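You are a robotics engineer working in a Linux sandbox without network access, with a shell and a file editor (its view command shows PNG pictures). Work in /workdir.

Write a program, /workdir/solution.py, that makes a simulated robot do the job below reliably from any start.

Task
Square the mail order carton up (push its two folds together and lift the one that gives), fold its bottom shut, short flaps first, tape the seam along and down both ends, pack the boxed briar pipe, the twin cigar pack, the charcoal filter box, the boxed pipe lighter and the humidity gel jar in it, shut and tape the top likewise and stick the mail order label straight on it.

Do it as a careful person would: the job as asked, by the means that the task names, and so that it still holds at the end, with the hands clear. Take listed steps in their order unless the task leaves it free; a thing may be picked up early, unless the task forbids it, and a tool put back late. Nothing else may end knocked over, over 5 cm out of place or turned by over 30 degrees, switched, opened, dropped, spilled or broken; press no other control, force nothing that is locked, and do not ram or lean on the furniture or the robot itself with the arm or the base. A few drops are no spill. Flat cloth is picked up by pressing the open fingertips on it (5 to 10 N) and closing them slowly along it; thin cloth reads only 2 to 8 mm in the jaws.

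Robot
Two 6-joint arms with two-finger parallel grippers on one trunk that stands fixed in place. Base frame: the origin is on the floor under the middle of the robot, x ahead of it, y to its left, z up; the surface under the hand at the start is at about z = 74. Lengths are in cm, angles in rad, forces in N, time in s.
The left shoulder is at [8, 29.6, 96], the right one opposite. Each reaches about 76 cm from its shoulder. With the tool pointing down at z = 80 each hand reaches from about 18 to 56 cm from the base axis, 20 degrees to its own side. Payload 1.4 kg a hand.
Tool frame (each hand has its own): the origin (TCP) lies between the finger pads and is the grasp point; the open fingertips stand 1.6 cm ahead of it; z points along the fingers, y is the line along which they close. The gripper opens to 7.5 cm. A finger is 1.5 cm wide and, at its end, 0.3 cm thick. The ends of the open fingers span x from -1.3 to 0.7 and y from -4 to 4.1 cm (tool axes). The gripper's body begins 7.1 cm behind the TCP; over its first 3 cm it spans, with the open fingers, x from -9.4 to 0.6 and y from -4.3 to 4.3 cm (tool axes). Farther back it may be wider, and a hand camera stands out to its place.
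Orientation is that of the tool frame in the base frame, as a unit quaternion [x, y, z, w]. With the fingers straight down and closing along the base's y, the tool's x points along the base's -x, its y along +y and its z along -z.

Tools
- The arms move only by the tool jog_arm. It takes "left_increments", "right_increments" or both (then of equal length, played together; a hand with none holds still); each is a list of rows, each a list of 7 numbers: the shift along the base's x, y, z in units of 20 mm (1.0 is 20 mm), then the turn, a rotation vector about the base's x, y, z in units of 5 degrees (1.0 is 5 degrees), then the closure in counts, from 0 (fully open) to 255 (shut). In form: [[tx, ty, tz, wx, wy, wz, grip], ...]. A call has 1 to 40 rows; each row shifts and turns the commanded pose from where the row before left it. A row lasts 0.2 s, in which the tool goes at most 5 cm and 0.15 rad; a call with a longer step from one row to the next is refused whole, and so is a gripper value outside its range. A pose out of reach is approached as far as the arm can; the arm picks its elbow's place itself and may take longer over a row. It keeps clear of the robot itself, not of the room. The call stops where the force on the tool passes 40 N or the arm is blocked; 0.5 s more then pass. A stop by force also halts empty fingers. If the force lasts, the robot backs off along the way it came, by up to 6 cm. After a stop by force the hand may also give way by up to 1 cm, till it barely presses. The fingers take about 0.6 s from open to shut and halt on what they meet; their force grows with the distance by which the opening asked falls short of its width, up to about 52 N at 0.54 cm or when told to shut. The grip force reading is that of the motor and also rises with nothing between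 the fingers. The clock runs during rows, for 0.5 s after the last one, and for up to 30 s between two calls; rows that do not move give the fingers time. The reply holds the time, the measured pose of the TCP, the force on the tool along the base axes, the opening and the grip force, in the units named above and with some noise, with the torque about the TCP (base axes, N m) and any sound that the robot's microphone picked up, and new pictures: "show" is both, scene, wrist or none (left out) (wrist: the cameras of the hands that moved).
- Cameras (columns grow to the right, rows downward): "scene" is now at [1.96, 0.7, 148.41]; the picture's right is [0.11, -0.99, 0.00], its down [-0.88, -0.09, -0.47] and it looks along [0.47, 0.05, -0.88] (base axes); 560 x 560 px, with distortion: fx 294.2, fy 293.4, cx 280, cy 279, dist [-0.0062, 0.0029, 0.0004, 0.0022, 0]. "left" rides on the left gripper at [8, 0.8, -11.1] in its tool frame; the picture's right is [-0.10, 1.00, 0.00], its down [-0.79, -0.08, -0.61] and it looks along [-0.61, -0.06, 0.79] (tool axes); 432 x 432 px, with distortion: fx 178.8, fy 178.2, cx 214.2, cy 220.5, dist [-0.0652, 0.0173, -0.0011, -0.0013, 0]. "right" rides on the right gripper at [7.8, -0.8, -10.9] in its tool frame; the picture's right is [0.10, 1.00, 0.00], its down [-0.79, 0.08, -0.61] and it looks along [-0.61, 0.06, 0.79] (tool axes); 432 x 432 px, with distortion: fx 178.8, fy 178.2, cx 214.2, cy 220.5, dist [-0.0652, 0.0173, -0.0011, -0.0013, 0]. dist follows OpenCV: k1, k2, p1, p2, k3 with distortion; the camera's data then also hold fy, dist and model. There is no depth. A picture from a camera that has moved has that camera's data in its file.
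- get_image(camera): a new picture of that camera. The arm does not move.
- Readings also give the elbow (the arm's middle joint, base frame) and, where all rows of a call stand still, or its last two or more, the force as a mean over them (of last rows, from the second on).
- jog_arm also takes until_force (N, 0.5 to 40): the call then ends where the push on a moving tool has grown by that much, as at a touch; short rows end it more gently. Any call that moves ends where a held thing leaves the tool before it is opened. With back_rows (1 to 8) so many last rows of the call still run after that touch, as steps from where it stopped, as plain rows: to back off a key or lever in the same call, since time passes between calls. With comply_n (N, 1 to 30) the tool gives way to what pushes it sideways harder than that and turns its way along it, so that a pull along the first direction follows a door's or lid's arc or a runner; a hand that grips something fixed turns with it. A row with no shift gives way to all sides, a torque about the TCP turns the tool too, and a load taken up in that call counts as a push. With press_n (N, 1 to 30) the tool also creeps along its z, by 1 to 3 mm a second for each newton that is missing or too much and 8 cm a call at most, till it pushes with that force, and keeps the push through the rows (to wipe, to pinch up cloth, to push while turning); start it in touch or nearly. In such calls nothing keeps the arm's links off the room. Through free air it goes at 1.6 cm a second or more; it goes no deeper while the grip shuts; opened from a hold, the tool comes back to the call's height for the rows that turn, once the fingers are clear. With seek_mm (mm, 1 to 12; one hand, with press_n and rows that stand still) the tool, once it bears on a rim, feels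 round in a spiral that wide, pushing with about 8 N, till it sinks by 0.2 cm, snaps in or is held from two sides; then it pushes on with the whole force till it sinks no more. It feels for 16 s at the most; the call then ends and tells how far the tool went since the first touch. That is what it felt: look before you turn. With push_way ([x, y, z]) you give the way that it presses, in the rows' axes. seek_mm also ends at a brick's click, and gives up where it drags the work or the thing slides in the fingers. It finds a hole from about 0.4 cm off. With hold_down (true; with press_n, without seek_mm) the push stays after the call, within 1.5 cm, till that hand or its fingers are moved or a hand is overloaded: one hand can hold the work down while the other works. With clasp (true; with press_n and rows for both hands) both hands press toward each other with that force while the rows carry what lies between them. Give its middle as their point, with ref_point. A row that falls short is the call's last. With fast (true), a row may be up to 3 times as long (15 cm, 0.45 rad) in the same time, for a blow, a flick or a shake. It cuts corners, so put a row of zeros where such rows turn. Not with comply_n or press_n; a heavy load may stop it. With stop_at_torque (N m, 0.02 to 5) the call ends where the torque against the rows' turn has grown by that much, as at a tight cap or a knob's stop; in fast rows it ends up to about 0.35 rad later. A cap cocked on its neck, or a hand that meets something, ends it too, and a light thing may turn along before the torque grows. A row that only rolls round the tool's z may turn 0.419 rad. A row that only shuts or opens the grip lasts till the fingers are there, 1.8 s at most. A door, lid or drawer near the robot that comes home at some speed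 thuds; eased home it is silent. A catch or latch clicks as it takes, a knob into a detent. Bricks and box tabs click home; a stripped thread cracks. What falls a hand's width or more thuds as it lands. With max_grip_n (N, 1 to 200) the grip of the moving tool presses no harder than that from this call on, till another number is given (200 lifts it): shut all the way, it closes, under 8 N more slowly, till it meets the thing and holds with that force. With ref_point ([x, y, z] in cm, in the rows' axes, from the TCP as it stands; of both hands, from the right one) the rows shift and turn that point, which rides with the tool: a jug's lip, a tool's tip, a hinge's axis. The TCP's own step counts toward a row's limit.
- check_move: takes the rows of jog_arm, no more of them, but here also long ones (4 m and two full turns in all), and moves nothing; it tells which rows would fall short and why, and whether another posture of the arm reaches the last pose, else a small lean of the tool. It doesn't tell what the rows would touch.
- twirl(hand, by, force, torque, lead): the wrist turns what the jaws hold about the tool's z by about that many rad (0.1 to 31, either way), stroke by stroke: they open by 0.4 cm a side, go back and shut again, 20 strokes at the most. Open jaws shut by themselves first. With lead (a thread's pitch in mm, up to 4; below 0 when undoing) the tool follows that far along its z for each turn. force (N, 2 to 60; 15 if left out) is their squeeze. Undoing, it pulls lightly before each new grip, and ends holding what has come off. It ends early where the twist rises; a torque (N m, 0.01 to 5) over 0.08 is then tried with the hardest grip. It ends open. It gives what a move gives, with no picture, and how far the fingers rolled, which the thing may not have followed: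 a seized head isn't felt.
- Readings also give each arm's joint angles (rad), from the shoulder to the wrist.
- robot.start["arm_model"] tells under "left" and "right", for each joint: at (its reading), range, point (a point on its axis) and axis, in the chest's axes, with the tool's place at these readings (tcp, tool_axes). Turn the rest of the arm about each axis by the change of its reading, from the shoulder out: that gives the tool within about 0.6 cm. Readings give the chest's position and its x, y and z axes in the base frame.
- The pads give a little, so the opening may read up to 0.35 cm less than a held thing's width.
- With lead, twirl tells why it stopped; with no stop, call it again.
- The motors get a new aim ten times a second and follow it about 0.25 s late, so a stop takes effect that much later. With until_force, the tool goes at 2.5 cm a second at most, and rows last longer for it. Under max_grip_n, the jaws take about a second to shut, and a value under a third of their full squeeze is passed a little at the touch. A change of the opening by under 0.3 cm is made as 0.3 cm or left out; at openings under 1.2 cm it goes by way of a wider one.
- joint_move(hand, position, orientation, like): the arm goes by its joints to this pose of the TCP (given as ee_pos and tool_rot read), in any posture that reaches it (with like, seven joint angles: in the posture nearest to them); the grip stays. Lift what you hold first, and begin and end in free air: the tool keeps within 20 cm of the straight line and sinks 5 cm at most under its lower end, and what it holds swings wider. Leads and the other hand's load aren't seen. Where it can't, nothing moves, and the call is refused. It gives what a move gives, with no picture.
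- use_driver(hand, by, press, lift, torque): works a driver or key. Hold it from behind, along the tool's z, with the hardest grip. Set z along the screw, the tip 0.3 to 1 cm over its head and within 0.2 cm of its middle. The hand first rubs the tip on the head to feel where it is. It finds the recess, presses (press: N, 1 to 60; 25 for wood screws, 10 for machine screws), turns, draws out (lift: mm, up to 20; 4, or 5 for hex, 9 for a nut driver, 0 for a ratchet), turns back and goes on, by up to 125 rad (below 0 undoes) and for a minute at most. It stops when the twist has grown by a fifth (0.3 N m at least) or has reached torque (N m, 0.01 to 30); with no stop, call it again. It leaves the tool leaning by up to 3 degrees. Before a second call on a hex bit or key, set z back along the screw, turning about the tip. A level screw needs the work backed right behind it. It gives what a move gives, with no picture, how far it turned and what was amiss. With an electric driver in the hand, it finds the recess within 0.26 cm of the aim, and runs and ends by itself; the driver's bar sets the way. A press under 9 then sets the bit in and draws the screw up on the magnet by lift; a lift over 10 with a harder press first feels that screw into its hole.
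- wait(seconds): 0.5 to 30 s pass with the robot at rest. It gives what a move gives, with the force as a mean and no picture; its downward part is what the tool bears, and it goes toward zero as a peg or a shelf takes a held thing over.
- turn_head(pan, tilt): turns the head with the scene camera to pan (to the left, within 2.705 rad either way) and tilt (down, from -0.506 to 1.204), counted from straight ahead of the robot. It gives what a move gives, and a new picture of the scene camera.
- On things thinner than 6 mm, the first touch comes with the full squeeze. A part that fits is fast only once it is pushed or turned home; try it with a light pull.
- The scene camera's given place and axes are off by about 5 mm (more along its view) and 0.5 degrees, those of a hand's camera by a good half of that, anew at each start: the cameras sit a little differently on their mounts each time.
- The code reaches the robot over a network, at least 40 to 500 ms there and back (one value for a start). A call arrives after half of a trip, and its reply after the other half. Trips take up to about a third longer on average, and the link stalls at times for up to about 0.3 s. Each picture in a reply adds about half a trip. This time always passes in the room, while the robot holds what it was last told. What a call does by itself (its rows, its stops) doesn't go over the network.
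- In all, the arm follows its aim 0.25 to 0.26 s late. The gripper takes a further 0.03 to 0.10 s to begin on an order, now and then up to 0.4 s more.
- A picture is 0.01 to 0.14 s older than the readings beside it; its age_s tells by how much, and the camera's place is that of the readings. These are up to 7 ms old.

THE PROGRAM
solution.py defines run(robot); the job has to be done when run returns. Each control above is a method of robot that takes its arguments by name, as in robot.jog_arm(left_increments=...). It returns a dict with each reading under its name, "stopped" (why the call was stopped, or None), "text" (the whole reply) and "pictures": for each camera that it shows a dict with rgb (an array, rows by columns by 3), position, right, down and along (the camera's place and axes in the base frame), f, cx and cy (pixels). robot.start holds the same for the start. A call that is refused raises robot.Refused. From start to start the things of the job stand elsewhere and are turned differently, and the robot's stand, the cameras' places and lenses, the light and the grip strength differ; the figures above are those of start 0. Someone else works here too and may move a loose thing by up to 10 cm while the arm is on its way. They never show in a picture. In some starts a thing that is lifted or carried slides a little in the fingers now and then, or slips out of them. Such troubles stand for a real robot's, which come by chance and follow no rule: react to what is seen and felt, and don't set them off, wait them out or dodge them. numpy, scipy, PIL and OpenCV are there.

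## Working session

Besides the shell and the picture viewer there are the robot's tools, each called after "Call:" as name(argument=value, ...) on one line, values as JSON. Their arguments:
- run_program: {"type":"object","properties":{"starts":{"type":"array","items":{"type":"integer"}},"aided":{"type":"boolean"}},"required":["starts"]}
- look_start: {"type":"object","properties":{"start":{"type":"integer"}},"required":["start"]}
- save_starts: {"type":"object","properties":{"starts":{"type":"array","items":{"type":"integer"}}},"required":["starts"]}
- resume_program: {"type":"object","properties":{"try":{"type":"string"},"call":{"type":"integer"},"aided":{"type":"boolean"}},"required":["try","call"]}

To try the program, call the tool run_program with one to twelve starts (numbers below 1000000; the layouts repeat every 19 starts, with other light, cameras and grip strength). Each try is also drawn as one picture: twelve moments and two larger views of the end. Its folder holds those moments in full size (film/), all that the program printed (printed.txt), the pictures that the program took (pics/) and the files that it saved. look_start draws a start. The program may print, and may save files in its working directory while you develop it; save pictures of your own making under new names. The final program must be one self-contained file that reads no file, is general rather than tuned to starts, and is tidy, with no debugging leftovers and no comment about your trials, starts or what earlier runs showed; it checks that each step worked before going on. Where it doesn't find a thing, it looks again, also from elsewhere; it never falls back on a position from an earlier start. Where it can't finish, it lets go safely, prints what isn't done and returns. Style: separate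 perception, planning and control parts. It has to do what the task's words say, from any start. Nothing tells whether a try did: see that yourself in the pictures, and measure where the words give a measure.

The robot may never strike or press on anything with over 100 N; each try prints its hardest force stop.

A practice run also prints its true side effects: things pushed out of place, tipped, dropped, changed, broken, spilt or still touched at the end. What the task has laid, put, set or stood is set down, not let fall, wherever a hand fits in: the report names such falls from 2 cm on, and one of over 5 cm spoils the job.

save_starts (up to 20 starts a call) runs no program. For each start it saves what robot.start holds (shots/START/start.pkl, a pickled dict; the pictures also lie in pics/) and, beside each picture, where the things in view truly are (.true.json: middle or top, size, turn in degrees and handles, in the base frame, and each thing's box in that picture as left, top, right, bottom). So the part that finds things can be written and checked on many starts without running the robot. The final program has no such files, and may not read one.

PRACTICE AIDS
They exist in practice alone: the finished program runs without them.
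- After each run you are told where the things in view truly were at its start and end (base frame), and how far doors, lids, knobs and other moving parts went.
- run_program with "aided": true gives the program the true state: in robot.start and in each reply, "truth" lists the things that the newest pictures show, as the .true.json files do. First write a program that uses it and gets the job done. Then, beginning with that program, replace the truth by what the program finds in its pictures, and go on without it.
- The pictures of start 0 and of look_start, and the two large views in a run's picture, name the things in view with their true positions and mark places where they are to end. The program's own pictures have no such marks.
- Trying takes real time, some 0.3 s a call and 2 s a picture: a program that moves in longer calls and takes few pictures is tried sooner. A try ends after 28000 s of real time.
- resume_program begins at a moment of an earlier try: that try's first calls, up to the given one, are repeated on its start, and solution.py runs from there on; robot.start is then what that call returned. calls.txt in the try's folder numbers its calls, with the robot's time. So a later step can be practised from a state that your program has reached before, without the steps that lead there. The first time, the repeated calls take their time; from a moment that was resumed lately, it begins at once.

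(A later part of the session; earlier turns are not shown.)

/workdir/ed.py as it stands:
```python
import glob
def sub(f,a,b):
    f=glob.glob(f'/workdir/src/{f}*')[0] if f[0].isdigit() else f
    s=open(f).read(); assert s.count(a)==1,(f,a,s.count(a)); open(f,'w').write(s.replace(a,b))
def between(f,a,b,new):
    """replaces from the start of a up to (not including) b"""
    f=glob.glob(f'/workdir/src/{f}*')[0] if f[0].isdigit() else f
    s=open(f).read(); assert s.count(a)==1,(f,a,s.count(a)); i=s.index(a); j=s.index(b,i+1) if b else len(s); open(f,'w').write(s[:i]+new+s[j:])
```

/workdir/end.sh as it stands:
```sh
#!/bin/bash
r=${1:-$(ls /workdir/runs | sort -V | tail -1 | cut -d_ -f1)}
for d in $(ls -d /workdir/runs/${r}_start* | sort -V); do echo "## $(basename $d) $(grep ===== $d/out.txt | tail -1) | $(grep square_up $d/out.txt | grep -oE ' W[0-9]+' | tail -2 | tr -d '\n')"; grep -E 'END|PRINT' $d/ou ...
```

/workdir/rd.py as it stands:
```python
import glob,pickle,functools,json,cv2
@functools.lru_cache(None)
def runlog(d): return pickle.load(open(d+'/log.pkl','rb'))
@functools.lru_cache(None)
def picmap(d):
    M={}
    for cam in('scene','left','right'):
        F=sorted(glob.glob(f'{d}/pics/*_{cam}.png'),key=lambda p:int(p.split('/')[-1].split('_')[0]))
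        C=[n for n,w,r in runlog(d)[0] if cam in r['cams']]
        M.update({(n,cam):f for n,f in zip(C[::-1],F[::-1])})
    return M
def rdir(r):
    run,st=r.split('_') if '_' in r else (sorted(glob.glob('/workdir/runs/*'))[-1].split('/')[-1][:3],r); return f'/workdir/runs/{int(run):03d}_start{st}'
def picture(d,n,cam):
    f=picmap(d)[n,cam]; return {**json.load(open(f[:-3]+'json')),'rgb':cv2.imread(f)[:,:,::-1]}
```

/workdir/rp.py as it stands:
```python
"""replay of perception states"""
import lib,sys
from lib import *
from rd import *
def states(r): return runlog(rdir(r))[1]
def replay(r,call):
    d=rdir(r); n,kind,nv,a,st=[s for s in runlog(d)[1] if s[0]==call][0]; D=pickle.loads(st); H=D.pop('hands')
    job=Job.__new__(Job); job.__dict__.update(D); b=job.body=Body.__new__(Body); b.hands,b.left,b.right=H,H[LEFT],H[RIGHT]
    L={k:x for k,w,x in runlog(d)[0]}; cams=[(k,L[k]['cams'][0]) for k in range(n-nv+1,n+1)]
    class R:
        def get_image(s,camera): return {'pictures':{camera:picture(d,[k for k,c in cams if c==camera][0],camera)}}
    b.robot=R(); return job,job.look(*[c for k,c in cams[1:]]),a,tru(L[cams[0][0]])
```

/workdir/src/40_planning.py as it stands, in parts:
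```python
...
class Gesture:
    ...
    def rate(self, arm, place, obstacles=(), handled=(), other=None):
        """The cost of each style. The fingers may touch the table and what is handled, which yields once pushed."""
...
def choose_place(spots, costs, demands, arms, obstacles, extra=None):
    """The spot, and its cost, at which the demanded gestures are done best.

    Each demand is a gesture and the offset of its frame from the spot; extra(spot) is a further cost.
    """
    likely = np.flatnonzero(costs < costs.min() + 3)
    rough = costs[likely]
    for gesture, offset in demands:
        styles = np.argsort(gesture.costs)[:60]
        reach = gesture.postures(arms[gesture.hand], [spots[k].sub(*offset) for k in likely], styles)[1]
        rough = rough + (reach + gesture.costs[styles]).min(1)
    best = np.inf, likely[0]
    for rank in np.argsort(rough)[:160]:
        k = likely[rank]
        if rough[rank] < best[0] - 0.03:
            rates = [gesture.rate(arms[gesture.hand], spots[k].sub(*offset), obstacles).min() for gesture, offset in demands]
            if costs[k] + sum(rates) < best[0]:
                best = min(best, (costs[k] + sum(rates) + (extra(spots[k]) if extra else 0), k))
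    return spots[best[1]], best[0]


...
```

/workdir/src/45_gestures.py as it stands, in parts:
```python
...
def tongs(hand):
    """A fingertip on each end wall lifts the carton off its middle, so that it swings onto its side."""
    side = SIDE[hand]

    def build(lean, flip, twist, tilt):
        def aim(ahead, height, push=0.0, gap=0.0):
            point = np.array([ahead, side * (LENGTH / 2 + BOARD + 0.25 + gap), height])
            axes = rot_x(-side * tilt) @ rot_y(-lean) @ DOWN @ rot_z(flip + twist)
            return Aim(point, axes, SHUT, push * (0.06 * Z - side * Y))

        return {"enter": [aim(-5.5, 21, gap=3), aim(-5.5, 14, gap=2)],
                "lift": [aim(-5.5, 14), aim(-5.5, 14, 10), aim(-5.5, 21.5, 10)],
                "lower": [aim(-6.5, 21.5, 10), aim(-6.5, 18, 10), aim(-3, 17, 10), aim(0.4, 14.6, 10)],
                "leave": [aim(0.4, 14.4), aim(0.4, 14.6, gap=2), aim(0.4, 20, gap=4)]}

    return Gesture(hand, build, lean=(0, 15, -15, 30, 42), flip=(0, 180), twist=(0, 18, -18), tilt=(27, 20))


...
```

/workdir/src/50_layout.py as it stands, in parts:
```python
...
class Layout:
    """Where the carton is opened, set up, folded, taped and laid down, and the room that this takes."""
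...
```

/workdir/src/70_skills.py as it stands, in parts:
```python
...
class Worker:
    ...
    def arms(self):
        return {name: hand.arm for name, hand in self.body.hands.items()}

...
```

```bash
cd /workdir; export OMP_NUM_THREADS=1; cat > e.py <<'E'
from ed import *
sub('45','lean=(0, 15, -15, 30, 42), flip=(0, 180), twist=(0, 18, -18), tilt=(27, 20))','lean=(0, 15, 30, -15, 45, 60), flip=(0, 180), twist=(0, 18, -18), tilt=(27, 20))')
sub('40','np.argsort(gesture.costs)[:60]','np.argsort(gesture.costs)[:72]')
E
python3 e.py; time python3 tdry.py '[2,10,15,12]' 1.2 q 2>&1 | sort -n; cat solution.py
```

```text
2 21s (48,-8,0) (44,-4,5) (44,-14,5) (50,-10,56) (50,-8,10) (42,10,5) (46,-14,10) (50,-8,62) crack_fol101r=1.2 fold_left186r=1.2 push_flap169l=1.6 tR tape266:arms0.1#11 roll_tape253:arms0.1#11 tR
10 22s (46,6,-10) (42,-10,0) (42,-20,0) (48,-12,56) (50,-2,-10) (46,4,0) (44,-20,10) (50,-8,62) push_flap169l=1.5 tR tape266:arms0.1#11 roll_tape253:arms0.1#11 stick_lab309r=1.2 tR
12 38s (46,0,-10) (34,-10,5) (34,-10,15) (40,-10,65) (42,-6,30) (34,0,20) (40,-12,15) (42,-14,47) crack_fol108:obs-0.0 bring_to_227:obs-1.0 bring_to_228:obs-0.6 tape260r=4.4 tape260:obs-0.7 roll_tape253:obs-2.2 roll_tape253:obs-1.7 roll_tape253:obs-1.5 roll_tape253:obs-0.3 stick_lab309r=1.7
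15 21s (48,-14,0) (42,-10,0) (42,-20,0) (48,-12,56) (50,-14,10) (46,6,0) (44,-22,10) (50,-8,62) push_flap169l=1.5 tR tape266:arms0.1#11 roll_tape253:arms0.1#11 fold_left186r=1.9
import sys; sys.path.insert(0,'/workdir')
import devrun
run=devrun.make(last=14,show=())
real	0m59.571s
user	1m38.704s
sys	0m1.927s
```

```bash
cd /workdir; export OMP_NUM_THREADS=1; cat > e.py <<'E'
from ed import *
between('40','''    for rank in np.argsort(rough)[:160]''','    return spots[best[1]]','''    for rank in np.argsort(rough)[:600]:
        k, cost = likely[rank], costs[likely[rank]]
        if rough[rank] > best[0] - 0.03:
            break
        for gesture, offset in demands:
            if cost < best[0]:
                cost += gesture.rate(arms[gesture.hand], spots[k].sub(*offset), obstacles).min()
        best = min(best, (cost + (extra(spots[k]) if extra and cost < best[0] else 0), k))
''')
E
python3 e.py; time python3 tdry.py '[12,4,17,1]' 1.2 q 2>&1 | sort -n
```

```text
1 24s (50,-4,-5) (34,-16,-5) (36,-16,10) (44,-8,62) (40,-4,30) (34,0,15) (40,-16,10) (44,-16,47) crack_fol108:obs-0.0 tape266:arms0.1#11 roll_tape253:arms0.1#11
4 31s (42,12,0) (34,-14,0) (34,-14,10) (44,-8,62) (40,-4,30) (34,2,0) (38,-12,15) (44,-20,44) tape263l=1.3 tape266:arms-0.2#11 roll_tape253:arms-0.4#11 roll_tape253:arms0.1#11 tape269:arms0.1#11 stick_lab309r=1.4
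12 32s (46,0,-10) (34,-10,5) (34,-10,15) (40,-10,65) (42,-6,30) (34,0,20) (40,-12,15) (42,-18,38) crack_fol108:obs-0.0 tape263l=1.4 tape266:arms-0.2#11 roll_tape253:arms-0.4#11 roll_tape253:obs-0.3 roll_tape253:arms0.1#11 tape269:arms0.1#11 stick_lab309r=1.7
17 34s (42,10,15) (34,-10,5) (34,-10,15) (44,-4,65) (38,-6,30) (36,2,0) (34,-24,0) (48,-4,65) crack_fol101r=3.3 crack_fol103:obs-0.0 crack_fol104:obs-0.0 crack_fol105:obs-1.3 crack_fol108:obs-4.8 stick_lab309r=28.7
real	1m6.000s
user	1m57.779s
sys	0m2.956s
```

Call:
run_program(starts=[1,3,6,8,10,12,15,16,2,4], aided=true)

```text
start 1: the program ran to its end; ended at 834 s after 329 calls; force stops 0; side effects: wc gel on the floor; picture: runs/067_start1/film.png
truly, at the start (base frame, cm): mail order carton middle [35.7, -12.4, 74.2], turned -98.0 degrees; boxed briar pipe middle [61.5, 14.1, 75.9], turned -130.0 degrees; mail order carton inside top [31.3, -11.8, 82.8], turned -98.0 degrees; twin cigar pack middle [44.8, 16.9, 75.3], turned 67.0 degrees; charcoal filter box middle [33.7, 3.7, 75.7], turned -7.0 degrees; boxed pipe lighter middle [34.4, 25.0, 75.4], turned -48.0 degrees; humidity gel jar middle [25.3, 9.3, 75.9], turned -55.0 degrees; mail order label middle [47.4, -50.9, 81.5], turned -98.0 degrees; mail order carton back wall middle [33.3, -29.2, 75.2], turned to 178.0 degrees (shut 90.0, open 0.0); mail order carton back bottom flap middle [24.0, -27.9, 75.2], turned to 0.0 degrees (shut 90.0, open 0.0); mail order carton back top flap middle [42.6, -30.6, 75.2], turned to 0.0 degrees (shut 90.0, open 0.0); mail order carton front bottom flap middle [26.4, -11.1, 74.2], turned to 0.0 degrees (shut 90.0, open 0.0); mail order carton left wall middle [36.3, -8.4, 74.9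], turned to 2.0 degrees (shut 90.0, open 0.0); mail order carton left bottom flap middle [27.4, -7.2, 74.9], turned to 0.0 degrees (shut 90.0, open 0.0); mail order carton front top flap middle [45.0, -13.7, 74.2], turned to 0.0 degrees (shut 90.0, open 0.0); mail order carton left top flap middle [45.2, -9.7, 74.9], turned to 0.0 degrees (shut 90.0, open 0.0)
truly, at the end (base frame, cm): mail order carton middle [28.7, 18.4, 87.6], turned -7.0 degrees; boxed briar pipe middle [60.0, 36.4, 75.9], turned 178.0 degrees; mail order label middle [47.4, -50.9, 81.5], turned -98.0 degrees; mail order carton back bottom flap middle [30.8, 32.3, 95.5], turned to 49.9 degrees (shut 90.0, open 0.0); mail order carton front bottom flap middle [29.2, 21.9, 95.3], turned to 53.2 degrees (shut 90.0, open 0.0); mail order carton right bottom flap middle [38.3, 26.0, 92.5], turned to 87.9 degrees (shut 90.0, open 0.0); mail order carton left bottom flap middle [21.7, 28.1, 92.5], turned to 88.1 degrees (shut 90.0, open 0.0); mail order carton back wall middle [31.2, 35.6, 87.6], turned to 90.8 degrees (shut 90.0, open 0.0); mail order carton left wall middle [17.4, 28.7, 87.6], turned to 89.2 degrees (shut 90.0, open 0.0); mail order carton back top flap middle [31.2, 35.5, 78.3], turned to 1.5 degrees (shut 90.0, open 0.0); mail order carton left top flap middle [17.4, 28.7, 78.7], turned to 0.4 degrees (shut 90.0, open 0.0); mail order carton front top flap middle [28.7, 18.3, 78.3], turned to -1.1 degrees (shut 90.0, open 0.0); red tape gun middle [34.2, -63.9, 76.9], turned 6.0 degrees; label feeder middle [49.9, -51.3, 77.7], turned -98.0 degrees
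truly, parts that move: mail order carton back wall turns from 90 (shut) to 0 (open) degrees: 178 at the start, 69.6 to 178 on the way, 90.8 at the end; mail order carton back bottom flap turns from 90 (shut) to 0 (open) degrees: 0 at the start, -3.9 to 85.5 on the way, 49.9 at the end; mail order carton back top flap turns from 90 (shut) to 0 (open) degrees: 0 at the start, -1.4 to 5.7 on the way, 1.5 at the end; mail order carton front bottom flap turns from 90 (shut) to 0 (open) degrees: 0 at the start, -0.4 to 90.3 on the way, 53.2 at the end; mail order carton left wall turns from 90 (shut) to 0 (open) degrees: 2 at the start, 2 to 110.4 on the way, 89.2 at the end; mail order carton left bottom flap turns from 90 (shut) to 0 (open) degrees: 0 at the start, 0 to 138.2 on the way, 88.1 at the end; mail order carton front top flap turns from 90 (shut) to 0 (open) degrees: 0 at the start, -2.9 to 3.7 on the way, -1.1 at the end; mail order carton left top flap turns from 90 (shut) to 0 (open) degrees: 0 at the start, -1.3 to 1.7 on the way, 0.4 at the end

start 3: the program ran to its end; ended at 1079 s after 481 calls; force stops 0; side effects: none; picture: runs/067_start3/film.png
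truly, at the start (base frame, cm): mail order carton middle [35.8, -1.9, 74.2], turned -74.0 degrees; boxed briar pipe middle [60.2, 18.3, 75.9], turned -73.0 degrees; mail order carton inside top [31.5, -3.1, 82.8], turned -74.0 degrees; twin cigar pack middle [45.4, 31.7, 75.3], turned -93.0 degrees; charcoal filter box middle [27.0, 17.0, 75.7], turned -42.0 degrees; boxed pipe lighter middle [34.5, 32.0, 75.4], turned -76.0 degrees; humidity gel jar middle [25.4, 28.4, 75.9], turned 32.0 degrees; mail order label middle [70.6, -31.0, 81.5], turned -67.0 degrees; mail order carton front bottom flap middle [26.8, -4.5, 74.2], turned to 0.0 degrees (shut 90.0, open 0.0); mail order carton left bottom flap middle [26.0, -0.6, 74.9], turned to 0.0 degrees (shut 90.0, open 0.0); mail order carton left wall middle [34.7, 2.0, 74.9], turned to 2.0 degrees (shut 90.0, open 0.0); mail order carton back bottom flap middle [31.6, -20.8, 75.2], turned to 0.0 degrees (shut 90.0, open 0.0); mail order carton back wall middle [40.6, -18.2, 75.2], turned to 178.0 degrees (shut 90.0, open 0.0); mail order carton left top flap middle [43.3, 4.5, 74.9], turned to 0.0 degrees (shut 90.0, open 0.0); mail order carton front top flap middle [44.8, 0.8, 74.2], turned to 0.0 degrees (shut 90.0, open 0.0); mail order carton back top flap middle [49.6, -15.5, 75.2], turned to 0.0 degrees (shut 90.0, open 0.0)
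truly, at the end (base frame, cm): mail order carton middle [53.5, -2.5, 79.2], turned -30.0 degrees; boxed briar pipe middle [51.0, -14.7, 76.6], turned -30.0 degrees; twin cigar pack middle [53.9, -9.3, 76.0], turned 150.0 degrees; charcoal filter box middle [51.8, -8.3, 79.0], turned -30.0 degrees; boxed pipe lighter middle [49.2, -13.2, 79.8], turned 150.0 degrees; humidity gel jar middle [57.7, -11.7, 79.3], turned 87.0 degrees; mail order label middle [50.8, -6.8, 84.5], turned -120.0 degrees
truly, parts that move: mail order carton front bottom flap turns from 90 (shut) to 0 (open) degrees: 0 at the start, -0.1 to 90.3 on the way, 90 at the end; mail order carton left bottom flap turns from 90 (shut) to 0 (open) degrees: 0 at the start, 0 to 133 on the way, 89.7 at the end; mail order carton left wall turns from 90 (shut) to 0 (open) degrees: 2 at the start, 2 to 115.6 on the way, 88.7 at the end; mail order carton back bottom flap turns from 90 (shut) to 0 (open) degrees: 0 at the start, -5.9 to 90.3 on the way, 90 at the end; mail order carton back wall turns from 90 (shut) to 0 (open) degrees: 178 at the start, 64.4 to 178 on the way, 91.3 at the end; mail order carton left top flap turns from 90 (shut) to 0 (open) degrees: 0 at the start, -1.3 to 114.4 on the way, 89.8 at the end; mail order carton front top flap turns from 90 (shut) to 0 (open) degrees: 0 at the start, -4.2 to 89.7 on the way, 89.7 at the end; mail order carton back top flap turns from 90 (shut) to 0 (open) degrees: 0 at the start, 0 to 90.3 on the way, 90.1 at the end

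start 6: the program ran to its end; ended at 915 s after 348 calls; force stops 0; side effects: none; picture: runs/067_start6/film.png
truly, at the start (base frame, cm): mail order carton middle [47.5, -6.1, 74.2], turned -66.0 degrees; boxed briar pipe middle [71.6, 19.8, 75.9], turned 85.0 degrees; mail order carton inside top [43.4, -7.9, 82.8], turned -66.0 degrees; twin cigar pack middle [68.7, -0.6, 75.3], turned 82.0 degrees; charcoal filter box middle [52.1, 18.3, 75.7], turned -137.0 degrees; boxed pipe lighter middle [41.7, 35.7, 75.4], turned 104.0 degrees; humidity gel jar middle [51.3, 30.2, 75.9], turned -9.0 degrees; mail order label middle [66.1, -38.1, 81.5], turned -120.0 degrees; mail order carton right bottom flap middle [47.6, -28.9, 74.5], turned to -0.0 degrees (shut 90.0, open 0.0); mail order carton back bottom flap middle [45.7, -25.4, 75.2], turned to 0.0 degrees (shut 90.0, open 0.0); red tape gun middle [54.0, -56.3, 76.9], turned -16.0 degrees
truly, at the end (base frame, cm): mail order carton middle [44.4, 21.1, 87.6], turned -40.0 degrees; boxed briar pipe middle [42.3, 47.4, 75.9], turned -155.0 degrees; twin cigar pack middle [65.0, 38.2, 75.3], turned -160.0 degrees; boxed pipe lighter middle [38.7, 39.2, 75.4], turned 123.0 degrees; humidity gel jar middle [55.3, 37.9, 75.9], turned -60.0 degrees; mail order label middle [66.2, -38.1, 81.5], turned -121.0 degrees; mail order carton left bottom flap middle [43.8, 32.8, 92.4], turned to 88.9 degrees (shut 90.0, open 0.0); mail order carton front bottom flap middle [46.7, 23.7, 95.3], turned to 53.3 degrees (shut 90.0, open 0.0); mail order carton left wall middle [40.6, 35.7, 87.6], turned to 87.7 degrees (shut 90.0, open 0.0); mail order carton back bottom flap middle [54.0, 31.4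, 95.5], turned to 49.5 degrees (shut 90.0, open 0.0); mail order carton left top flap middle [40.6, 35.7, 78.7], turned to 0.8 degrees (shut 90.0, open 0.0); mail order carton right bottom flap middle [56.8, 22.2, 92.3], turned to 89.8 degrees (shut 90.0, open 0.0); mail order carton back wall middle [56.1, 33.9, 87.6], turned to 92.3 degrees (shut 90.0, open 0.0); mail order carton front top flap middle [44.4, 21.0, 78.3], turned to -0.9 degrees (shut 90.0, open 0.0); mail order carton back top flap middle [56.0, 33.8, 78.3], turned to 2.1 degrees (shut 90.0, open 0.0)
truly, parts that move: mail order carton right bottom flap turns from 90 (shut) to 0 (open) degrees: -0 at the start, -0.2 to 150.2 on the way, 89.8 at the end; mail order carton back bottom flap turns from 90 (shut) to 0 (open) degrees: 0 at the start, -6.3 to 84.2 on the way, 49.5 at the end; mail order carton back wall turns from 90 (shut) to 0 (open) degrees: 178 at the start, 68.9 to 178 on the way, 92.3 at the end; mail order carton front bottom flap turns from 90 (shut) to 0 (open) degrees: 0 at the start, -6.5 to 90.3 on the way, 53.3 at the end; mail order carton left bottom flap turns from 90 (shut) to 0 (open) degrees: 0 at the start, 0 to 132.9 on the way, 88.9 at the end; mail order carton back top flap turns from 90 (shut) to 0 (open) degrees: 0 at the start, -3.9 to 4.2 on the way, 2.1 at the end; mail order carton left wall turns from 90 (shut) to 0 (open) degrees: 2 at the start, 2 to 111.1 on the way, 87.7 at the end; mail order carton left top flap turns from 90 (shut) to 0 (open) degrees: 0 at the start, -1.3 to 3.3 on the way, 0.8 at the end

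start 8: the program ran to its end; ended at 246 s after 103 calls; force stops 0; side effects: none; picture: runs/067_start8/film.png
truly, at the start (base frame, cm): boxed briar pipe middle [67.5, 20.6, 75.9], turned 70.0 degrees; mail order carton inside top [37.9, 0.8, 82.8], turned -102.0 degrees; twin cigar pack middle [57.3, 33.3, 75.3], turned -64.0 degrees; charcoal filter box middle [67.0, -2.5, 75.7], turned -136.0 degrees; boxed pipe lighter middle [43.1, 29.0, 75.4], turned -3.0 degrees; humidity gel jar middle [42.1, 19.1, 75.9], turned 162.0 degrees; mail order label middle [60.5, -36.8, 81.5], turned -101.0 degrees; mail order carton back bottom flap middle [29.5, -14.8, 75.2], turned to 0.0 degrees (shut 90.0, open 0.0); mail order carton left bottom flap middle [34.3, 5.6, 74.9], turned to 0.0 degrees (shut 90.0, open 0.0); mail order carton front bottom flap middle [33.1, 1.8, 74.2], turned to 0.0 degrees (shut 90.0, open 0.0); mail order carton back wall middle [38.7, -16.8, 75.2], turned to 178.0 degrees (shut 90.0, open 0.0); mail order carton left wall middle [43.1, 3.8, 74.9], turned to 2.0 degrees (shut 90.0, open 0.0); mail order carton back top flap middle [47.9, -18.7, 75.2], turned to 0.0 degrees (shut 90.0, open 0.0); mail order carton left top flap middle [51.9, 1.9, 74.9], turned to 0.0 degrees (shut 90.0, open 0.0); mail order carton front top flap middle [51.5, -2.1, 74.2], turned to 0.0 degrees (shut 90.0, open 0.0)
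truly, at the end (base frame, cm): mail order carton middle [42.3, -0.2, 74.2], turned -102.0 degrees; boxed briar pipe middle [67.5, 20.6, 75.9], turned 70.0 degrees; mail order carton inside top [37.9, 0.8, 82.8], turned -102.0 degrees; twin cigar pack middle [57.3, 33.3, 75.3], turned -64.0 degrees; charcoal filter box middle [67.0, -2.5, 75.7], turned -136.0 degrees; boxed pipe lighter middle [43.1, 29.0, 75.4], turned -3.0 degrees; humidity gel jar middle [35.2, 21.6, 75.9], turned 168.0 degrees; mail order label middle [60.5, -36.8, 81.5], turned -101.0 degrees
truly, parts that move: mail order carton back bottom flap turns from 90 (shut) to 0 (open) degrees: 0 at the start, 0 to 0 on the way, 0 at the end; mail order carton left bottom flap turns from 90 (shut) to 0 (open) degrees: 0 at the start, 0 to 0 on the way, 0 at the end; mail order carton front bottom flap turns from 90 (shut) to 0 (open) degrees: 0 at the start, 0 to 0 on the way, 0 at the end; mail order carton back wall turns from 90 (shut) to 0 (open) degrees: 178 at the start, 178 to 178 on the way, 178 at the end; mail order carton left wall turns from 90 (shut) to 0 (open) degrees: 2 at the start, 2 to 2 on the way, 2 at the end; mail order carton back top flap turns from 90 (shut) to 0 (open) degrees: 0 at the start, 0 to 0 on the way, 0 at the end; mail order carton left top flap turns from 90 (shut) to 0 (open) degrees: 0 at the start, 0 to 0 on the way, 0 at the end; mail order carton front top flap turns from 90 (shut) to 0 (open) degrees: 0 at the start, 0 to 0 on the way, 0 at the end

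start 10: the program ran to its end; ended at 865 s after 380 calls; force stops 1, the hardest at 41 N; side effects: wc duo was dropped, not set down; twin cigar pack was let fall 8 cm into its place; picture: runs/067_start10/film.png
truly, at the start (base frame, cm): mail order carton middle [40.7, -4.7, 74.2], turned -95.0 degrees; boxed briar pipe middle [62.9, -18.9, 75.9], turned -102.0 degrees; mail order carton inside top [36.2, -4.3, 82.8], turned -95.0 degrees; twin cigar pack middle [66.2, 7.6, 75.3], turned 164.0 degrees; charcoal filter box middle [57.0, 22.9, 75.7], turned 102.0 degrees; boxed pipe lighter middle [67.3, -3.5, 75.4], turned -131.0 degrees; humidity gel jar middle [65.0, 21.0, 75.9], turned -21.0 degrees; mail order label middle [63.2, -53.0, 81.5], turned -111.0 degrees; mail order carton back bottom flap middle [29.8, -20.8, 75.2], turned to 0.0 degrees (shut 90.0, open 0.0); mail order carton back wall middle [39.2, -21.6, 75.2], turned to 178.0 degrees (shut 90.0, open 0.0); mail order carton front bottom flap middle [31.3, -3.9, 74.2], turned to 0.0 degrees (shut 90.0, open 0.0); mail order carton left bottom flap middle [32.1, 0.1, 74.9], turned to 0.0 degrees (shut 90.0, open 0.0); mail order carton back top flap middle [48.5, -22.5, 75.2], turned to 0.0 degrees (shut 90.0, open 0.0); mail order carton left wall middle [41.0, -0.7, 74.9], turned to 2.0 degrees (shut 90.0, open 0.0); mail order carton front top flap middle [50.0, -5.5, 74.2], turned to 0.0 degrees (shut 90.0, open 0.0); mail order carton left top flap middle [50.0, -1.5, 74.9], turned to 0.0 degrees (shut 90.0, open 0.0)
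truly, at the end (base frame, cm): mail order carton middle [68.0, 34.1, 79.2], turned -32.0 degrees; boxed briar pipe middle [48.2, 30.2, 76.4], turned 58.0 degrees; twin cigar pack middle [66.0, 32.2, 77.2], turned 148.0 degrees; charcoal filter box middle [45.6, 37.3, 75.7], turned 123.0 degrees; boxed pipe lighter middle [41.1, 26.3, 75.4], turned -120.0 degrees; mail order label middle [63.2, -53.0, 81.5], turned -111.0 degrees; mail order carton left top flap middle [53.8, 32.7, 88.0], turned to 17.7 degrees (shut 90.0, open 0.0); red tape gun middle [36.4, -56.9, 76.9], turned 17.0 degrees; mail order carton back top flap middle [58.9, 19.4, 88.6], turned to 0.6 degrees (shut 90.0, open 0.0); mail order carton left wall middle [52.7, 33.4, 79.2], turned to 89.6 degrees (shut 90.0, open 0.0)
truly, parts that move: mail order carton back bottom flap turns from 90 (shut) to 0 (open) degrees: 0 at the start, -5.6 to 89.9 on the way, 89.9 at the end; mail order carton back wall turns from 90 (shut) to 0 (open) degrees: 178 at the start, 52.7 to 178 on the way, 90.4 at the end; mail order carton front bottom flap turns from 90 (shut) to 0 (open) degrees: 0 at the start, -0.6 to 90.3 on the way, 90.1 at the end; mail order carton left bottom flap turns from 90 (shut) to 0 (open) degrees: 0 at the start, 0 to 132 on the way, 89.8 at the end; mail order carton back top flap turns from 90 (shut) to 0 (open) degrees: 0 at the start, -0.6 to 2.9 on the way, 0.6 at the end; mail order carton left wall turns from 90 (shut) to 0 (open) degrees: 2 at the start, 2 to 127.3 on the way, 89.6 at the end; mail order carton front top flap turns from 90 (shut) to 0 (open) degrees: 0 at the start, -5.6 to 4.3 on the way, -1.3 at the end; mail order carton left top flap turns from 90 (shut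) to 0 (open) degrees: 0 at the start, -0.6 to 47.7 on the way, 17.7 at the end

start 12: the program ran to its end; ended at 1325 s after 636 calls; force stops 0; side effects: wc carton back is still touched; picture: runs/067_start12/film.png
truly, at the start (base frame, cm): mail order carton middle [34.0, -8.7, 74.2], turned -100.0 degrees; boxed briar pipe middle [57.9, 16.9, 75.9], turned 105.0 degrees; mail order carton inside top [29.6, -8.0, 82.8], turned -100.0 degrees; twin cigar pack middle [44.7, 14.8, 75.3], turned -104.0 degrees; charcoal filter box middle [33.4, 10.9, 75.7], turned 151.0 degrees; boxed pipe lighter middle [59.3, 3.3, 75.4], turned -159.0 degrees; humidity gel jar middle [29.4, 21.6, 75.9], turned -65.0 degrees; mail order label middle [44.4, -47.6, 81.5], turned -100.0 degrees; mail order carton back wall middle [31.0, -25.5, 75.2], turned to 178.0 degrees (shut 90.0, open 0.0); mail order carton back top flap middle [40.3, -27.1, 75.2], turned to 0.0 degrees (shut 90.0, open 0.0); mail order carton front top flap middle [43.2, -10.4, 74.2], turned to 0.0 degrees (shut 90.0, open 0.0); mail order carton left wall middle [34.7, -4.8, 74.9], turned to 2.0 degrees (shut 90.0, open 0.0); mail order carton left top flap middle [43.5, -6.3, 74.9], turned to 0.0 degrees (shut 90.0, open 0.0); mail order carton back bottom flap middle [21.8, -23.9, 75.2], turned to 0.0 degrees (shut 90.0, open 0.0); mail order carton front bottom flap middle [24.7, -7.1, 74.2], turned to 0.0 degrees (shut 90.0, open 0.0); mail order carton left bottom flap middle [25.8, -3.2, 74.9], turned to 0.0 degrees (shut 90.0, open 0.0)
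truly, at the end (base frame, cm): mail order carton middle [35.9, 22.2, 79.2], turned -76.0 degrees; mail order label middle [42.2, -51.2, 81.5], turned -78.0 degrees; mail order carton left top flap middle [25.6, 28.0, 83.9], turned to 89.7 degrees (shut 90.0, open 0.0); mail order carton front top flap middle [31.7, 21.1, 84.3], turned to 90.0 degrees (shut 90.0, open 0.0); mail order carton back top flap middle [23.4, 18.6, 84.3], turned to 90.0 degrees (shut 90.0, open 0.0); mail order carton right top flap middle [29.5, 11.7, 83.9], turned to 89.7 degrees (shut 90.0, open 0.0); red tape gun middle [28.2, -61.1, 76.9], turned -6.0 degrees; mail order carton back wall middle [19.2, 17.6, 79.2], turned to 91.4 degrees (shut 90.0, open 0.0); label feeder middle [44.8, -50.6, 77.7], turned -78.0 degrees; mail order carton right wall middle [30.6, 7.6, 79.2], turned to 88.6 degrees (shut 90.0, open 0.0)
truly, parts that move: mail order carton back wall turns from 90 (shut) to 0 (open) degrees: 178 at the start, 71 to 178 on the way, 91.4 at the end; mail order carton back top flap turns from 90 (shut) to 0 (open) degrees: 0 at the start, -1.1 to 90.3 on the way, 90 at the end; mail order carton front top flap turns from 90 (shut) to 0 (open) degrees: 0 at the start, -2.5 to 90.3 on the way, 90 at the end; mail order carton left wall turns from 90 (shut) to 0 (open) degrees: 2 at the start, 2 to 109 on the way, 88.6 at the end; mail order carton left top flap turns from 90 (shut) to 0 (open) degrees: 0 at the start, -1.3 to 119.4 on the way, 89.7 at the end; mail order carton back bottom flap turns from 90 (shut) to 0 (open) degrees: 0 at the start, -3.4 to 90.3 on the way, 90 at the end; mail order carton front bottom flap turns from 90 (shut) to 0 (open) degrees: 0 at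 the start, -1.1 to 90.3 on the way, 90 at the end; mail order carton left bottom flap turns from 90 (shut) to 0 (open) degrees: 0 at the start, 0 to 131 on the way, 89.7 at the end

start 15: the program ran to its end; ended at 994 s after 478 calls; force stops 0; side effects: none; picture: runs/067_start15/film.png
truly, at the start (base frame, cm): mail order carton middle [44.0, -17.1, 74.2], turned -97.0 degrees; boxed briar pipe middle [65.8, 3.0, 75.9], turned 126.0 degrees; mail order carton inside top [39.6, -16.6, 82.8], turned -97.0 degrees; twin cigar pack middle [42.6, 4.9, 75.3], turned 126.0 degrees; charcoal filter box middle [47.6, 18.2, 75.7], turned -102.0 degrees; boxed pipe lighter middle [51.9, 27.2, 75.4], turned 63.0 degrees; humidity gel jar middle [62.7, 22.4, 75.9], turned 127.0 degrees; mail order label middle [68.0, -50.2, 81.5], turned -114.0 degrees; mail order carton front bottom flap middle [34.7, -16.0, 74.2], turned to 0.0 degrees (shut 90.0, open 0.0); mail order carton left bottom flap middle [35.5, -12.1, 74.9], turned to 0.0 degrees (shut 90.0, open 0.0); mail order carton left wall middle [44.5, -13.2, 74.9], turned to 2.0 degrees (shut 90.0, open 0.0); mail order carton back bottom flap middle [32.6, -32.8, 75.2], turned to 0.0 degrees (shut 90.0, open 0.0); mail order carton back wall middle [41.9, -34.0, 75.2], turned to 178.0 degrees (shut 90.0, open 0.0); mail order carton front top flap middle [53.3, -18.3, 74.2], turned to 0.0 degrees (shut 90.0, open 0.0); mail order carton left top flap middle [53.4, -14.3, 74.9], turned to 0.0 degrees (shut 90.0, open 0.0); mail order carton back top flap middle [51.2, -35.2, 75.2], turned to 0.0 degrees (shut 90.0, open 0.0)
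truly, at the end (base frame, cm): mail order carton middle [53.1, -0.3, 79.2], turned -27.0 degrees; boxed briar pipe middle [51.1, -12.6, 76.6], turned 153.0 degrees; twin cigar pack middle [55.3, -8.0, 76.0], turned 155.0 degrees; charcoal filter box middle [51.8, -6.2, 79.0], turned -27.0 degrees; boxed pipe lighter middle [49.0, -11.6, 79.8], turned 153.0 degrees; humidity gel jar middle [57.3, -9.2, 79.3], turned 142.0 degrees; mail order label middle [50.1, -4.8, 84.6], turned -118.0 degrees
truly, parts that move: mail order carton front bottom flap turns from 90 (shut) to 0 (open) degrees: 0 at the start, -7.4 to 90.3 on the way, 90 at the end; mail order carton left bottom flap turns from 90 (shut) to 0 (open) degrees: 0 at the start, 0 to 131.2 on the way, 89.7 at the end; mail order carton left wall turns from 90 (shut) to 0 (open) degrees: 2 at the start, 2 to 111.1 on the way, 88.9 at the end; mail order carton back bottom flap turns from 90 (shut) to 0 (open) degrees: 0 at the start, -8.5 to 90 on the way, 90 at the end; mail order carton back wall turns from 90 (shut) to 0 (open) degrees: 178 at the start, 68.9 to 178 on the way, 91.1 at the end; mail order carton front top flap turns from 90 (shut) to 0 (open) degrees: 0 at the start, -3 to 90.1 on the way, 90.1 at the end; mail order carton left top flap turns from 90 (shut) to 0 (open) degrees: 0 at the start, -1.3 to 108.8 on the way, 89.8 at the end; mail order carton back top flap turns from 90 (shut) to 0 (open) degrees: 0 at the start, -2.9 to 90.3 on the way, 90.1 at the end

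start 16: the program ran to its end; ended at 845 s after 365 calls; force stops 0; side effects: none; picture: runs/067_start16/film.png
truly, at the start (base frame, cm): boxed briar pipe middle [65.8, 5.6, 75.9], turned 116.0 degrees; mail order carton inside top [36.0, -12.1, 82.8], turned -102.0 degrees; twin cigar pack middle [48.3, 4.9, 75.3], turned 176.0 degrees; charcoal filter box middle [61.5, -6.4, 75.7], turned -61.0 degrees; boxed pipe lighter middle [54.2, 21.8, 75.4], turned 12.0 degrees; humidity gel jar middle [30.5, 13.1, 75.9], turned -5.0 degrees; mail order label middle [49.1, -52.4, 81.5], turned -102.0 degrees; mail order carton back bottom flap middle [27.5, -27.6, 75.2], turned to 0.0 degrees (shut 90.0, open 0.0); mail order carton back wall middle [36.7, -29.6, 75.2], turned to 178.0 degrees (shut 90.0, open 0.0); mail order carton front bottom flap middle [31.2, -11.0, 74.2], turned to 0.0 degrees (shut 90.0, open 0.0); mail order carton back top flap middle [45.8, -31.7, 75.2], turned to 0.0 degrees (shut 90.0, open 0.0); mail order carton left bottom flap middle [32.4, -7.2, 74.9], turned to 0.0 degrees (shut 90.0, open 0.0); mail order carton left wall middle [41.2, -9.1, 74.9], turned to 2.0 degrees (shut 90.0, open 0.0); mail order carton front top flap middle [49.5, -15.1, 74.2], turned to 0.0 degrees (shut 90.0, open 0.0); mail order carton left top flap middle [50.0, -11.1, 74.9], turned to 0.0 degrees (shut 90.0, open 0.0); label feeder middle [51.6, -52.9, 77.7], turned -102.0 degrees
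truly, at the end (base frame, cm): mail order carton middle [46.3, 2.7, 79.2], turned -95.0 degrees; boxed briar pipe middle [34.1, 0.3, 76.6], turned 84.0 degrees; twin cigar pack middle [40.1, -0.5, 76.0], turned 85.0 degrees; charcoal filter box middle [62.4, -6.6, 75.7], turned -68.0 degrees; boxed pipe lighter middle [54.3, 33.7, 75.4], turned -91.0 degrees; humidity gel jar middle [39.6, -4.5, 79.3], turned 16.0 degrees; mail order label middle [49.1, -52.4, 81.5], turned -102.0 degrees; mail order carton left top flap middle [38.9, 16.0, 88.3], turned to -1.1 degrees (shut 90.0, open 0.0); red tape gun middle [31.3, -63.1, 76.9], turned -1.0 degrees; mail order carton left wall middle [38.8, 15.9, 79.3], turned to 88.6 degrees (shut 90.0, open 0.0); mail order carton back top flap middle [29.1, 3.9, 88.7], turned to 0.9 degrees (shut 90.0, open 0.0); mail order carton front top flap middle [46.5, 2.7, 88.6], turned to -1.4 degrees (shut 90.0, open 0.0); label feeder middle [51.6, -52.9, 77.7], turned -102.0 degrees; mail order carton left bottom flap middle [38.5, 11.6, 74.6], turned to 89.9 degrees (shut 90.0, open 0.0); mail order carton back wall middle [29.0, 3.9, 79.3], turned to 91.4 degrees (shut 90.0, open 0.0)
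truly, parts that move: mail order carton back bottom flap turns from 90 (shut) to 0 (open) degrees: 0 at the start, -4.9 to 89.7 on the way, 89.7 at the end; mail order carton back wall turns from 90 (shut) to 0 (open) degrees: 178 at the start, 68.8 to 178 on the way, 91.4 at the end; mail order carton front bottom flap turns from 90 (shut) to 0 (open) degrees: 0 at the start, 0 to 90.3 on the way, 90.1 at the end; mail order carton back top flap turns from 90 (shut) to 0 (open) degrees: 0 at the start, -0.7 to 3.9 on the way, 0.9 at the end; mail order carton left bottom flap turns from 90 (shut) to 0 (open) degrees: 0 at the start, 0 to 136 on the way, 89.9 at the end; mail order carton left wall turns from 90 (shut) to 0 (open) degrees: 2 at the start, 2 to 111.2 on the way, 88.6 at the end; mail order carton front top flap turns from 90 (shut) to 0 (open) degrees: 0 at the start, -2.5 to 7 on the way, -1.4 at the end; mail order carton left top flap turns from 90 (shut) to 0 (open) degrees: 0 at the start, -1.4 to 0.6 on the way, -1.1 at the end

start 2: the program ran to its end; ended at 1206 s after 541 calls; force stops 0; side effects: none; picture: runs/067_start2/film.png
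truly, at the start (base frame, cm): mail order carton middle [47.9, -8.3, 74.2], turned -83.0 degrees; boxed briar pipe middle [69.9, 3.8, 75.9], turned -16.0 degrees; mail order carton inside top [43.5, -8.9, 82.8], turned -83.0 degrees; twin cigar pack middle [54.0, 27.5, 75.3], turned -89.0 degrees; charcoal filter box middle [52.2, 12.1, 75.7], turned -156.0 degrees; boxed pipe lighter middle [38.0, 33.1, 75.4], turned -171.0 degrees; humidity gel jar middle [42.4, 9.7, 75.9], turned 122.0 degrees; mail order label middle [70.1, -32.8, 81.5], turned -85.0 degrees; mail order carton left bottom flap middle [38.5, -5.5, 74.9], turned to 0.0 degrees (shut 90.0, open 0.0); mail order carton front bottom flap middle [38.6, -9.5, 74.2], turned to 0.0 degrees (shut 90.0, open 0.0); mail order carton back bottom flap middle [40.8, -26.4, 75.2], turned to 0.0 degrees (shut 90.0, open 0.0); mail order carton left wall middle [47.4, -4.3, 74.9], turned to 2.0 degrees (shut 90.0, open 0.0); mail order carton back wall middle [50.1, -25.1, 75.2], turned to 178.0 degrees (shut 90.0, open 0.0); mail order carton left top flap middle [56.3, -3.2, 74.9], turned to 0.0 degrees (shut 90.0, open 0.0); mail order carton front top flap middle [57.2, -7.1, 74.2], turned to 0.0 degrees (shut 90.0, open 0.0); mail order carton back top flap middle [59.4, -23.9, 75.2], turned to 0.0 degrees (shut 90.0, open 0.0)
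truly, at the end (base frame, cm): mail order carton middle [53.0, -2.6, 79.2], turned -30.0 degrees; boxed briar pipe middle [50.0, -14.8, 76.6], turned -31.0 degrees; twin cigar pack middle [52.6, -9.2, 76.0], turned 151.0 degrees; charcoal filter box middle [51.3, -8.8, 79.0], turned 149.0 degrees; boxed pipe lighter middle [48.6, -13.7, 79.8], turned 150.0 degrees; humidity gel jar middle [57.0, -12.2, 79.3], turned 51.0 degrees; mail order label middle [50.2, -6.5, 84.6], turned -120.0 degrees
truly, parts that move: mail order carton left bottom flap turns from 90 (shut) to 0 (open) degrees: 0 at the start, 0 to 132 on the way, 89.7 at the end; mail order carton front bottom flap turns from 90 (shut) to 0 (open) degrees: 0 at the start, -0.3 to 90.3 on the way, 90 at the end; mail order carton back bottom flap turns from 90 (shut) to 0 (open) degrees: 0 at the start, -5.2 to 90.3 on the way, 90 at the end; mail order carton left wall turns from 90 (shut) to 0 (open) degrees: 2 at the start, 2 to 112 on the way, 89.5 at the end; mail order carton back wall turns from 90 (shut) to 0 (open) degrees: 178 at the start, 68 to 178 on the way, 90.5 at the end; mail order carton left top flap turns from 90 (shut) to 0 (open) degrees: 0 at the start, -1.4 to 112.3 on the way, 89.9 at the end; mail order carton front top flap turns from 90 (shut) to 0 (open) degrees: 0 at the start, -3.4 to 90.2 on the way, 90.2 at the end; mail order carton back top flap turns from 90 (shut) to 0 (open) degrees: 0 at the start, -1.5 to 90.3 on the way, 90.2 at the end

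start 4: the program ran to its end; ended at 1030 s after 484 calls; force stops 0; side effects: none; picture: runs/067_start4/film.png
truly, at the start (base frame, cm): mail order carton middle [36.9, -7.0, 74.2], turned -103.0 degrees; boxed briar pipe middle [62.3, 22.0, 75.9], turned -152.0 degrees; mail order carton inside top [32.6, -6.0, 82.8], turned -103.0 degrees; twin cigar pack middle [48.9, 15.9, 75.3], turned -107.0 degrees; charcoal filter box middle [63.4, 7.5, 75.7], turned -89.0 degrees; boxed pipe lighter middle [50.1, 30.6, 75.4], turned 0.0 degrees; humidity gel jar middle [39.5, 21.4, 75.9], turned 48.0 degrees; mail order label middle [45.2, -46.4, 81.5], turned -103.0 degrees; mail order carton front bottom flap middle [27.8, -4.9, 74.2], turned to 0.0 degrees (shut 90.0, open 0.0); mail order carton left bottom flap middle [29.1, -1.1, 74.9], turned to 0.0 degrees (shut 90.0, open 0.0); mail order carton left wall middle [37.8, -3.1, 74.9], turned to 2.0 degrees (shut 90.0, open 0.0); mail order carton back bottom flap middle [23.9, -21.4, 75.2], turned to 0.0 degrees (shut 90.0, open 0.0); mail order carton back wall middle [33.1, -23.6, 75.2], turned to 178.0 degrees (shut 90.0, open 0.0); mail order carton front top flap middle [46.1, -9.1, 74.2], turned to 0.0 degrees (shut 90.0, open 0.0); mail order carton left top flap middle [46.6, -5.1, 74.9], turned to 0.0 degrees (shut 90.0, open 0.0); mail order carton back top flap middle [42.2, -25.7, 75.2], turned to 0.0 degrees (shut 90.0, open 0.0)
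truly, at the end (base frame, cm): mail order carton middle [49.4, -13.1, 79.2], turned -46.0 degrees; boxed briar pipe middle [43.7, -23.9, 76.6], turned 134.0 degrees; twin cigar pack middle [47.9, -19.7, 76.0], turned -47.0 degrees; charcoal filter box middle [46.1, -17.9, 79.0], turned 133.0 degrees; boxed pipe lighter middle [42.3, -22.0, 79.8], turned -47.0 degrees; humidity gel jar middle [51.1, -23.2, 79.3], turned -48.0 degrees; mail order label middle [45.9, -16.8, 84.6], turned -137.0 degrees; red tape gun middle [27.5, -56.7, 76.9], turned 0.0 degrees; mail order carton back top flap middle [40.3, -22.5, 84.3], turned to 90.2 degrees (shut 90.0, open 0.0); label feeder middle [47.8, -47.0, 77.7], turned -103.0 degrees; mail order carton back wall middle [37.2, -25.5, 79.2], turned to 91.6 degrees (shut 90.0, open 0.0)
truly, parts that move: mail order carton front bottom flap turns from 90 (shut) to 0 (open) degrees: 0 at the start, -1.1 to 90.3 on the way, 90 at the end; mail order carton left bottom flap turns from 90 (shut) to 0 (open) degrees: 0 at the start, 0 to 137.2 on the way, 89.7 at the end; mail order carton left wall turns from 90 (shut) to 0 (open) degrees: 2 at the start, 2 to 110.5 on the way, 88.4 at the end; mail order carton back bottom flap turns from 90 (shut) to 0 (open) degrees: 0 at the start, -6.6 to 90.3 on the way, 90 at the end; mail order carton back wall turns from 90 (shut) to 0 (open) degrees: 178 at the start, 69.5 to 178 on the way, 91.6 at the end; mail order carton front top flap turns from 90 (shut) to 0 (open) degrees: 0 at the start, -3.5 to 90.2 on the way, 90.2 at the end; mail order carton left top flap turns from 90 (shut) to 0 (open) degrees: 0 at the start, -1.3 to 118.2 on the way, 90 at the end; mail order carton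 back top flap turns from 90 (shut) to 0 (open) degrees: 0 at the start, -1.4 to 90.3 on the way, 90.2 at the end
```

```bash
cd /workdir
./end.sh 067
```

```text
## 067_start1 176 ===== 4 tape the bottom |  W110 W45
205 PRINT Trouble: the carton is not where it was seen.
242 PRINT Trouble: the left hand cannot get at the carton.
279 PRINT Trouble: the left hand cannot get at the carton.
316 PRINT Trouble: the left hand cannot get at the carton.
328 END TROUBLE the left hand cannot get at the carton
## 067_start2 525 ===== 14 put the tape gun back |  W112 W46
222 PRINT Trouble: the right arm is hemmed in.
541 END ok
## 067_start3 465 ===== 14 put the tape gun back |  W116 W50
59 PRINT Trouble: stopped in row 40 (left hand): the held thing left the tool; the commanded pose is now the measured one.
173 PRINT Trouble: stopped in row 5 (right hand): the held thing left the tool; the commanded pose is now the measured one.
481 END ok
## 067_start4 483 ===== 14 put the tape gun back |  W110 W45
484 END ok
## 067_start6 206 ===== 4 tape the bottom |  W111 W46
92 PRINT Trouble: the fingers have slid over the folds.
106 PRINT Trouble: the fingers have slid over the folds.
251 PRINT Trouble: the carton is not where it was seen.
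280 PRINT Trouble: the right hand cannot get at the carton.
308 PRINT Trouble: the right hand cannot get at the carton.
336 PRINT Trouble: the right hand cannot get at the carton.
347 END TROUBLE the right hand cannot get at the carton
## 067_start8 19 ===== 1 make room | 
50 PRINT Trouble: the pipe box is not where it was seen.
67 PRINT Trouble: the pipe box is not where it was seen.
84 PRINT Trouble: the pipe box is not where it was seen.
101 PRINT Trouble: the pipe box is not where it was seen.
102 END TROUBLE the pipe box is not where it was seen
## 067_start10 354 ===== 6 pack the cigar pack |  W127 W64
80 PRINT Trouble: not found: lighter box.
96 PRINT Trouble: not found: lighter box.
137 PRINT Trouble: the fingers have slid over the folds.
159 PRINT Trouble: the folds did not give.
181 PRINT Trouble: the folds did not give.
366 PRINT Trouble: stopped in row 16 (left hand): the force on the tool passed its limit at 41 N (the readings are from after the 
379 END TROUBLE the carton is not as it was left
## 067_start12 500 ===== 12 tape the top |  W109 W43
107 PRINT Trouble: the right arm is hemmed in.
122 PRINT Trouble: the right arm is hemmed in.
142 PRINT Trouble: the right arm is hemmed in.
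285 PRINT Trouble: the bottom is not taped from end to end.
543 PRINT Trouble: the right arm is hemmed in.
619 PRINT Trouble: the right arm is hemmed in.
635 END TROUBLE the carton is not as it was left
## 067_start15 462 ===== 14 put the tape gun back |  W111 W45
478 END ok
## 067_start16 294 ===== 9 pack the filter box |  W111 W45
309 PRINT Trouble: the filter box is not where it was seen.
327 PRINT Trouble: the filter box is not where it was seen.
345 PRINT Trouble: the filter box is not where it was seen.
363 PRINT Trouble: the filter box is not where it was seen.
364 END TROUBLE the filter box is not where it was seen
```

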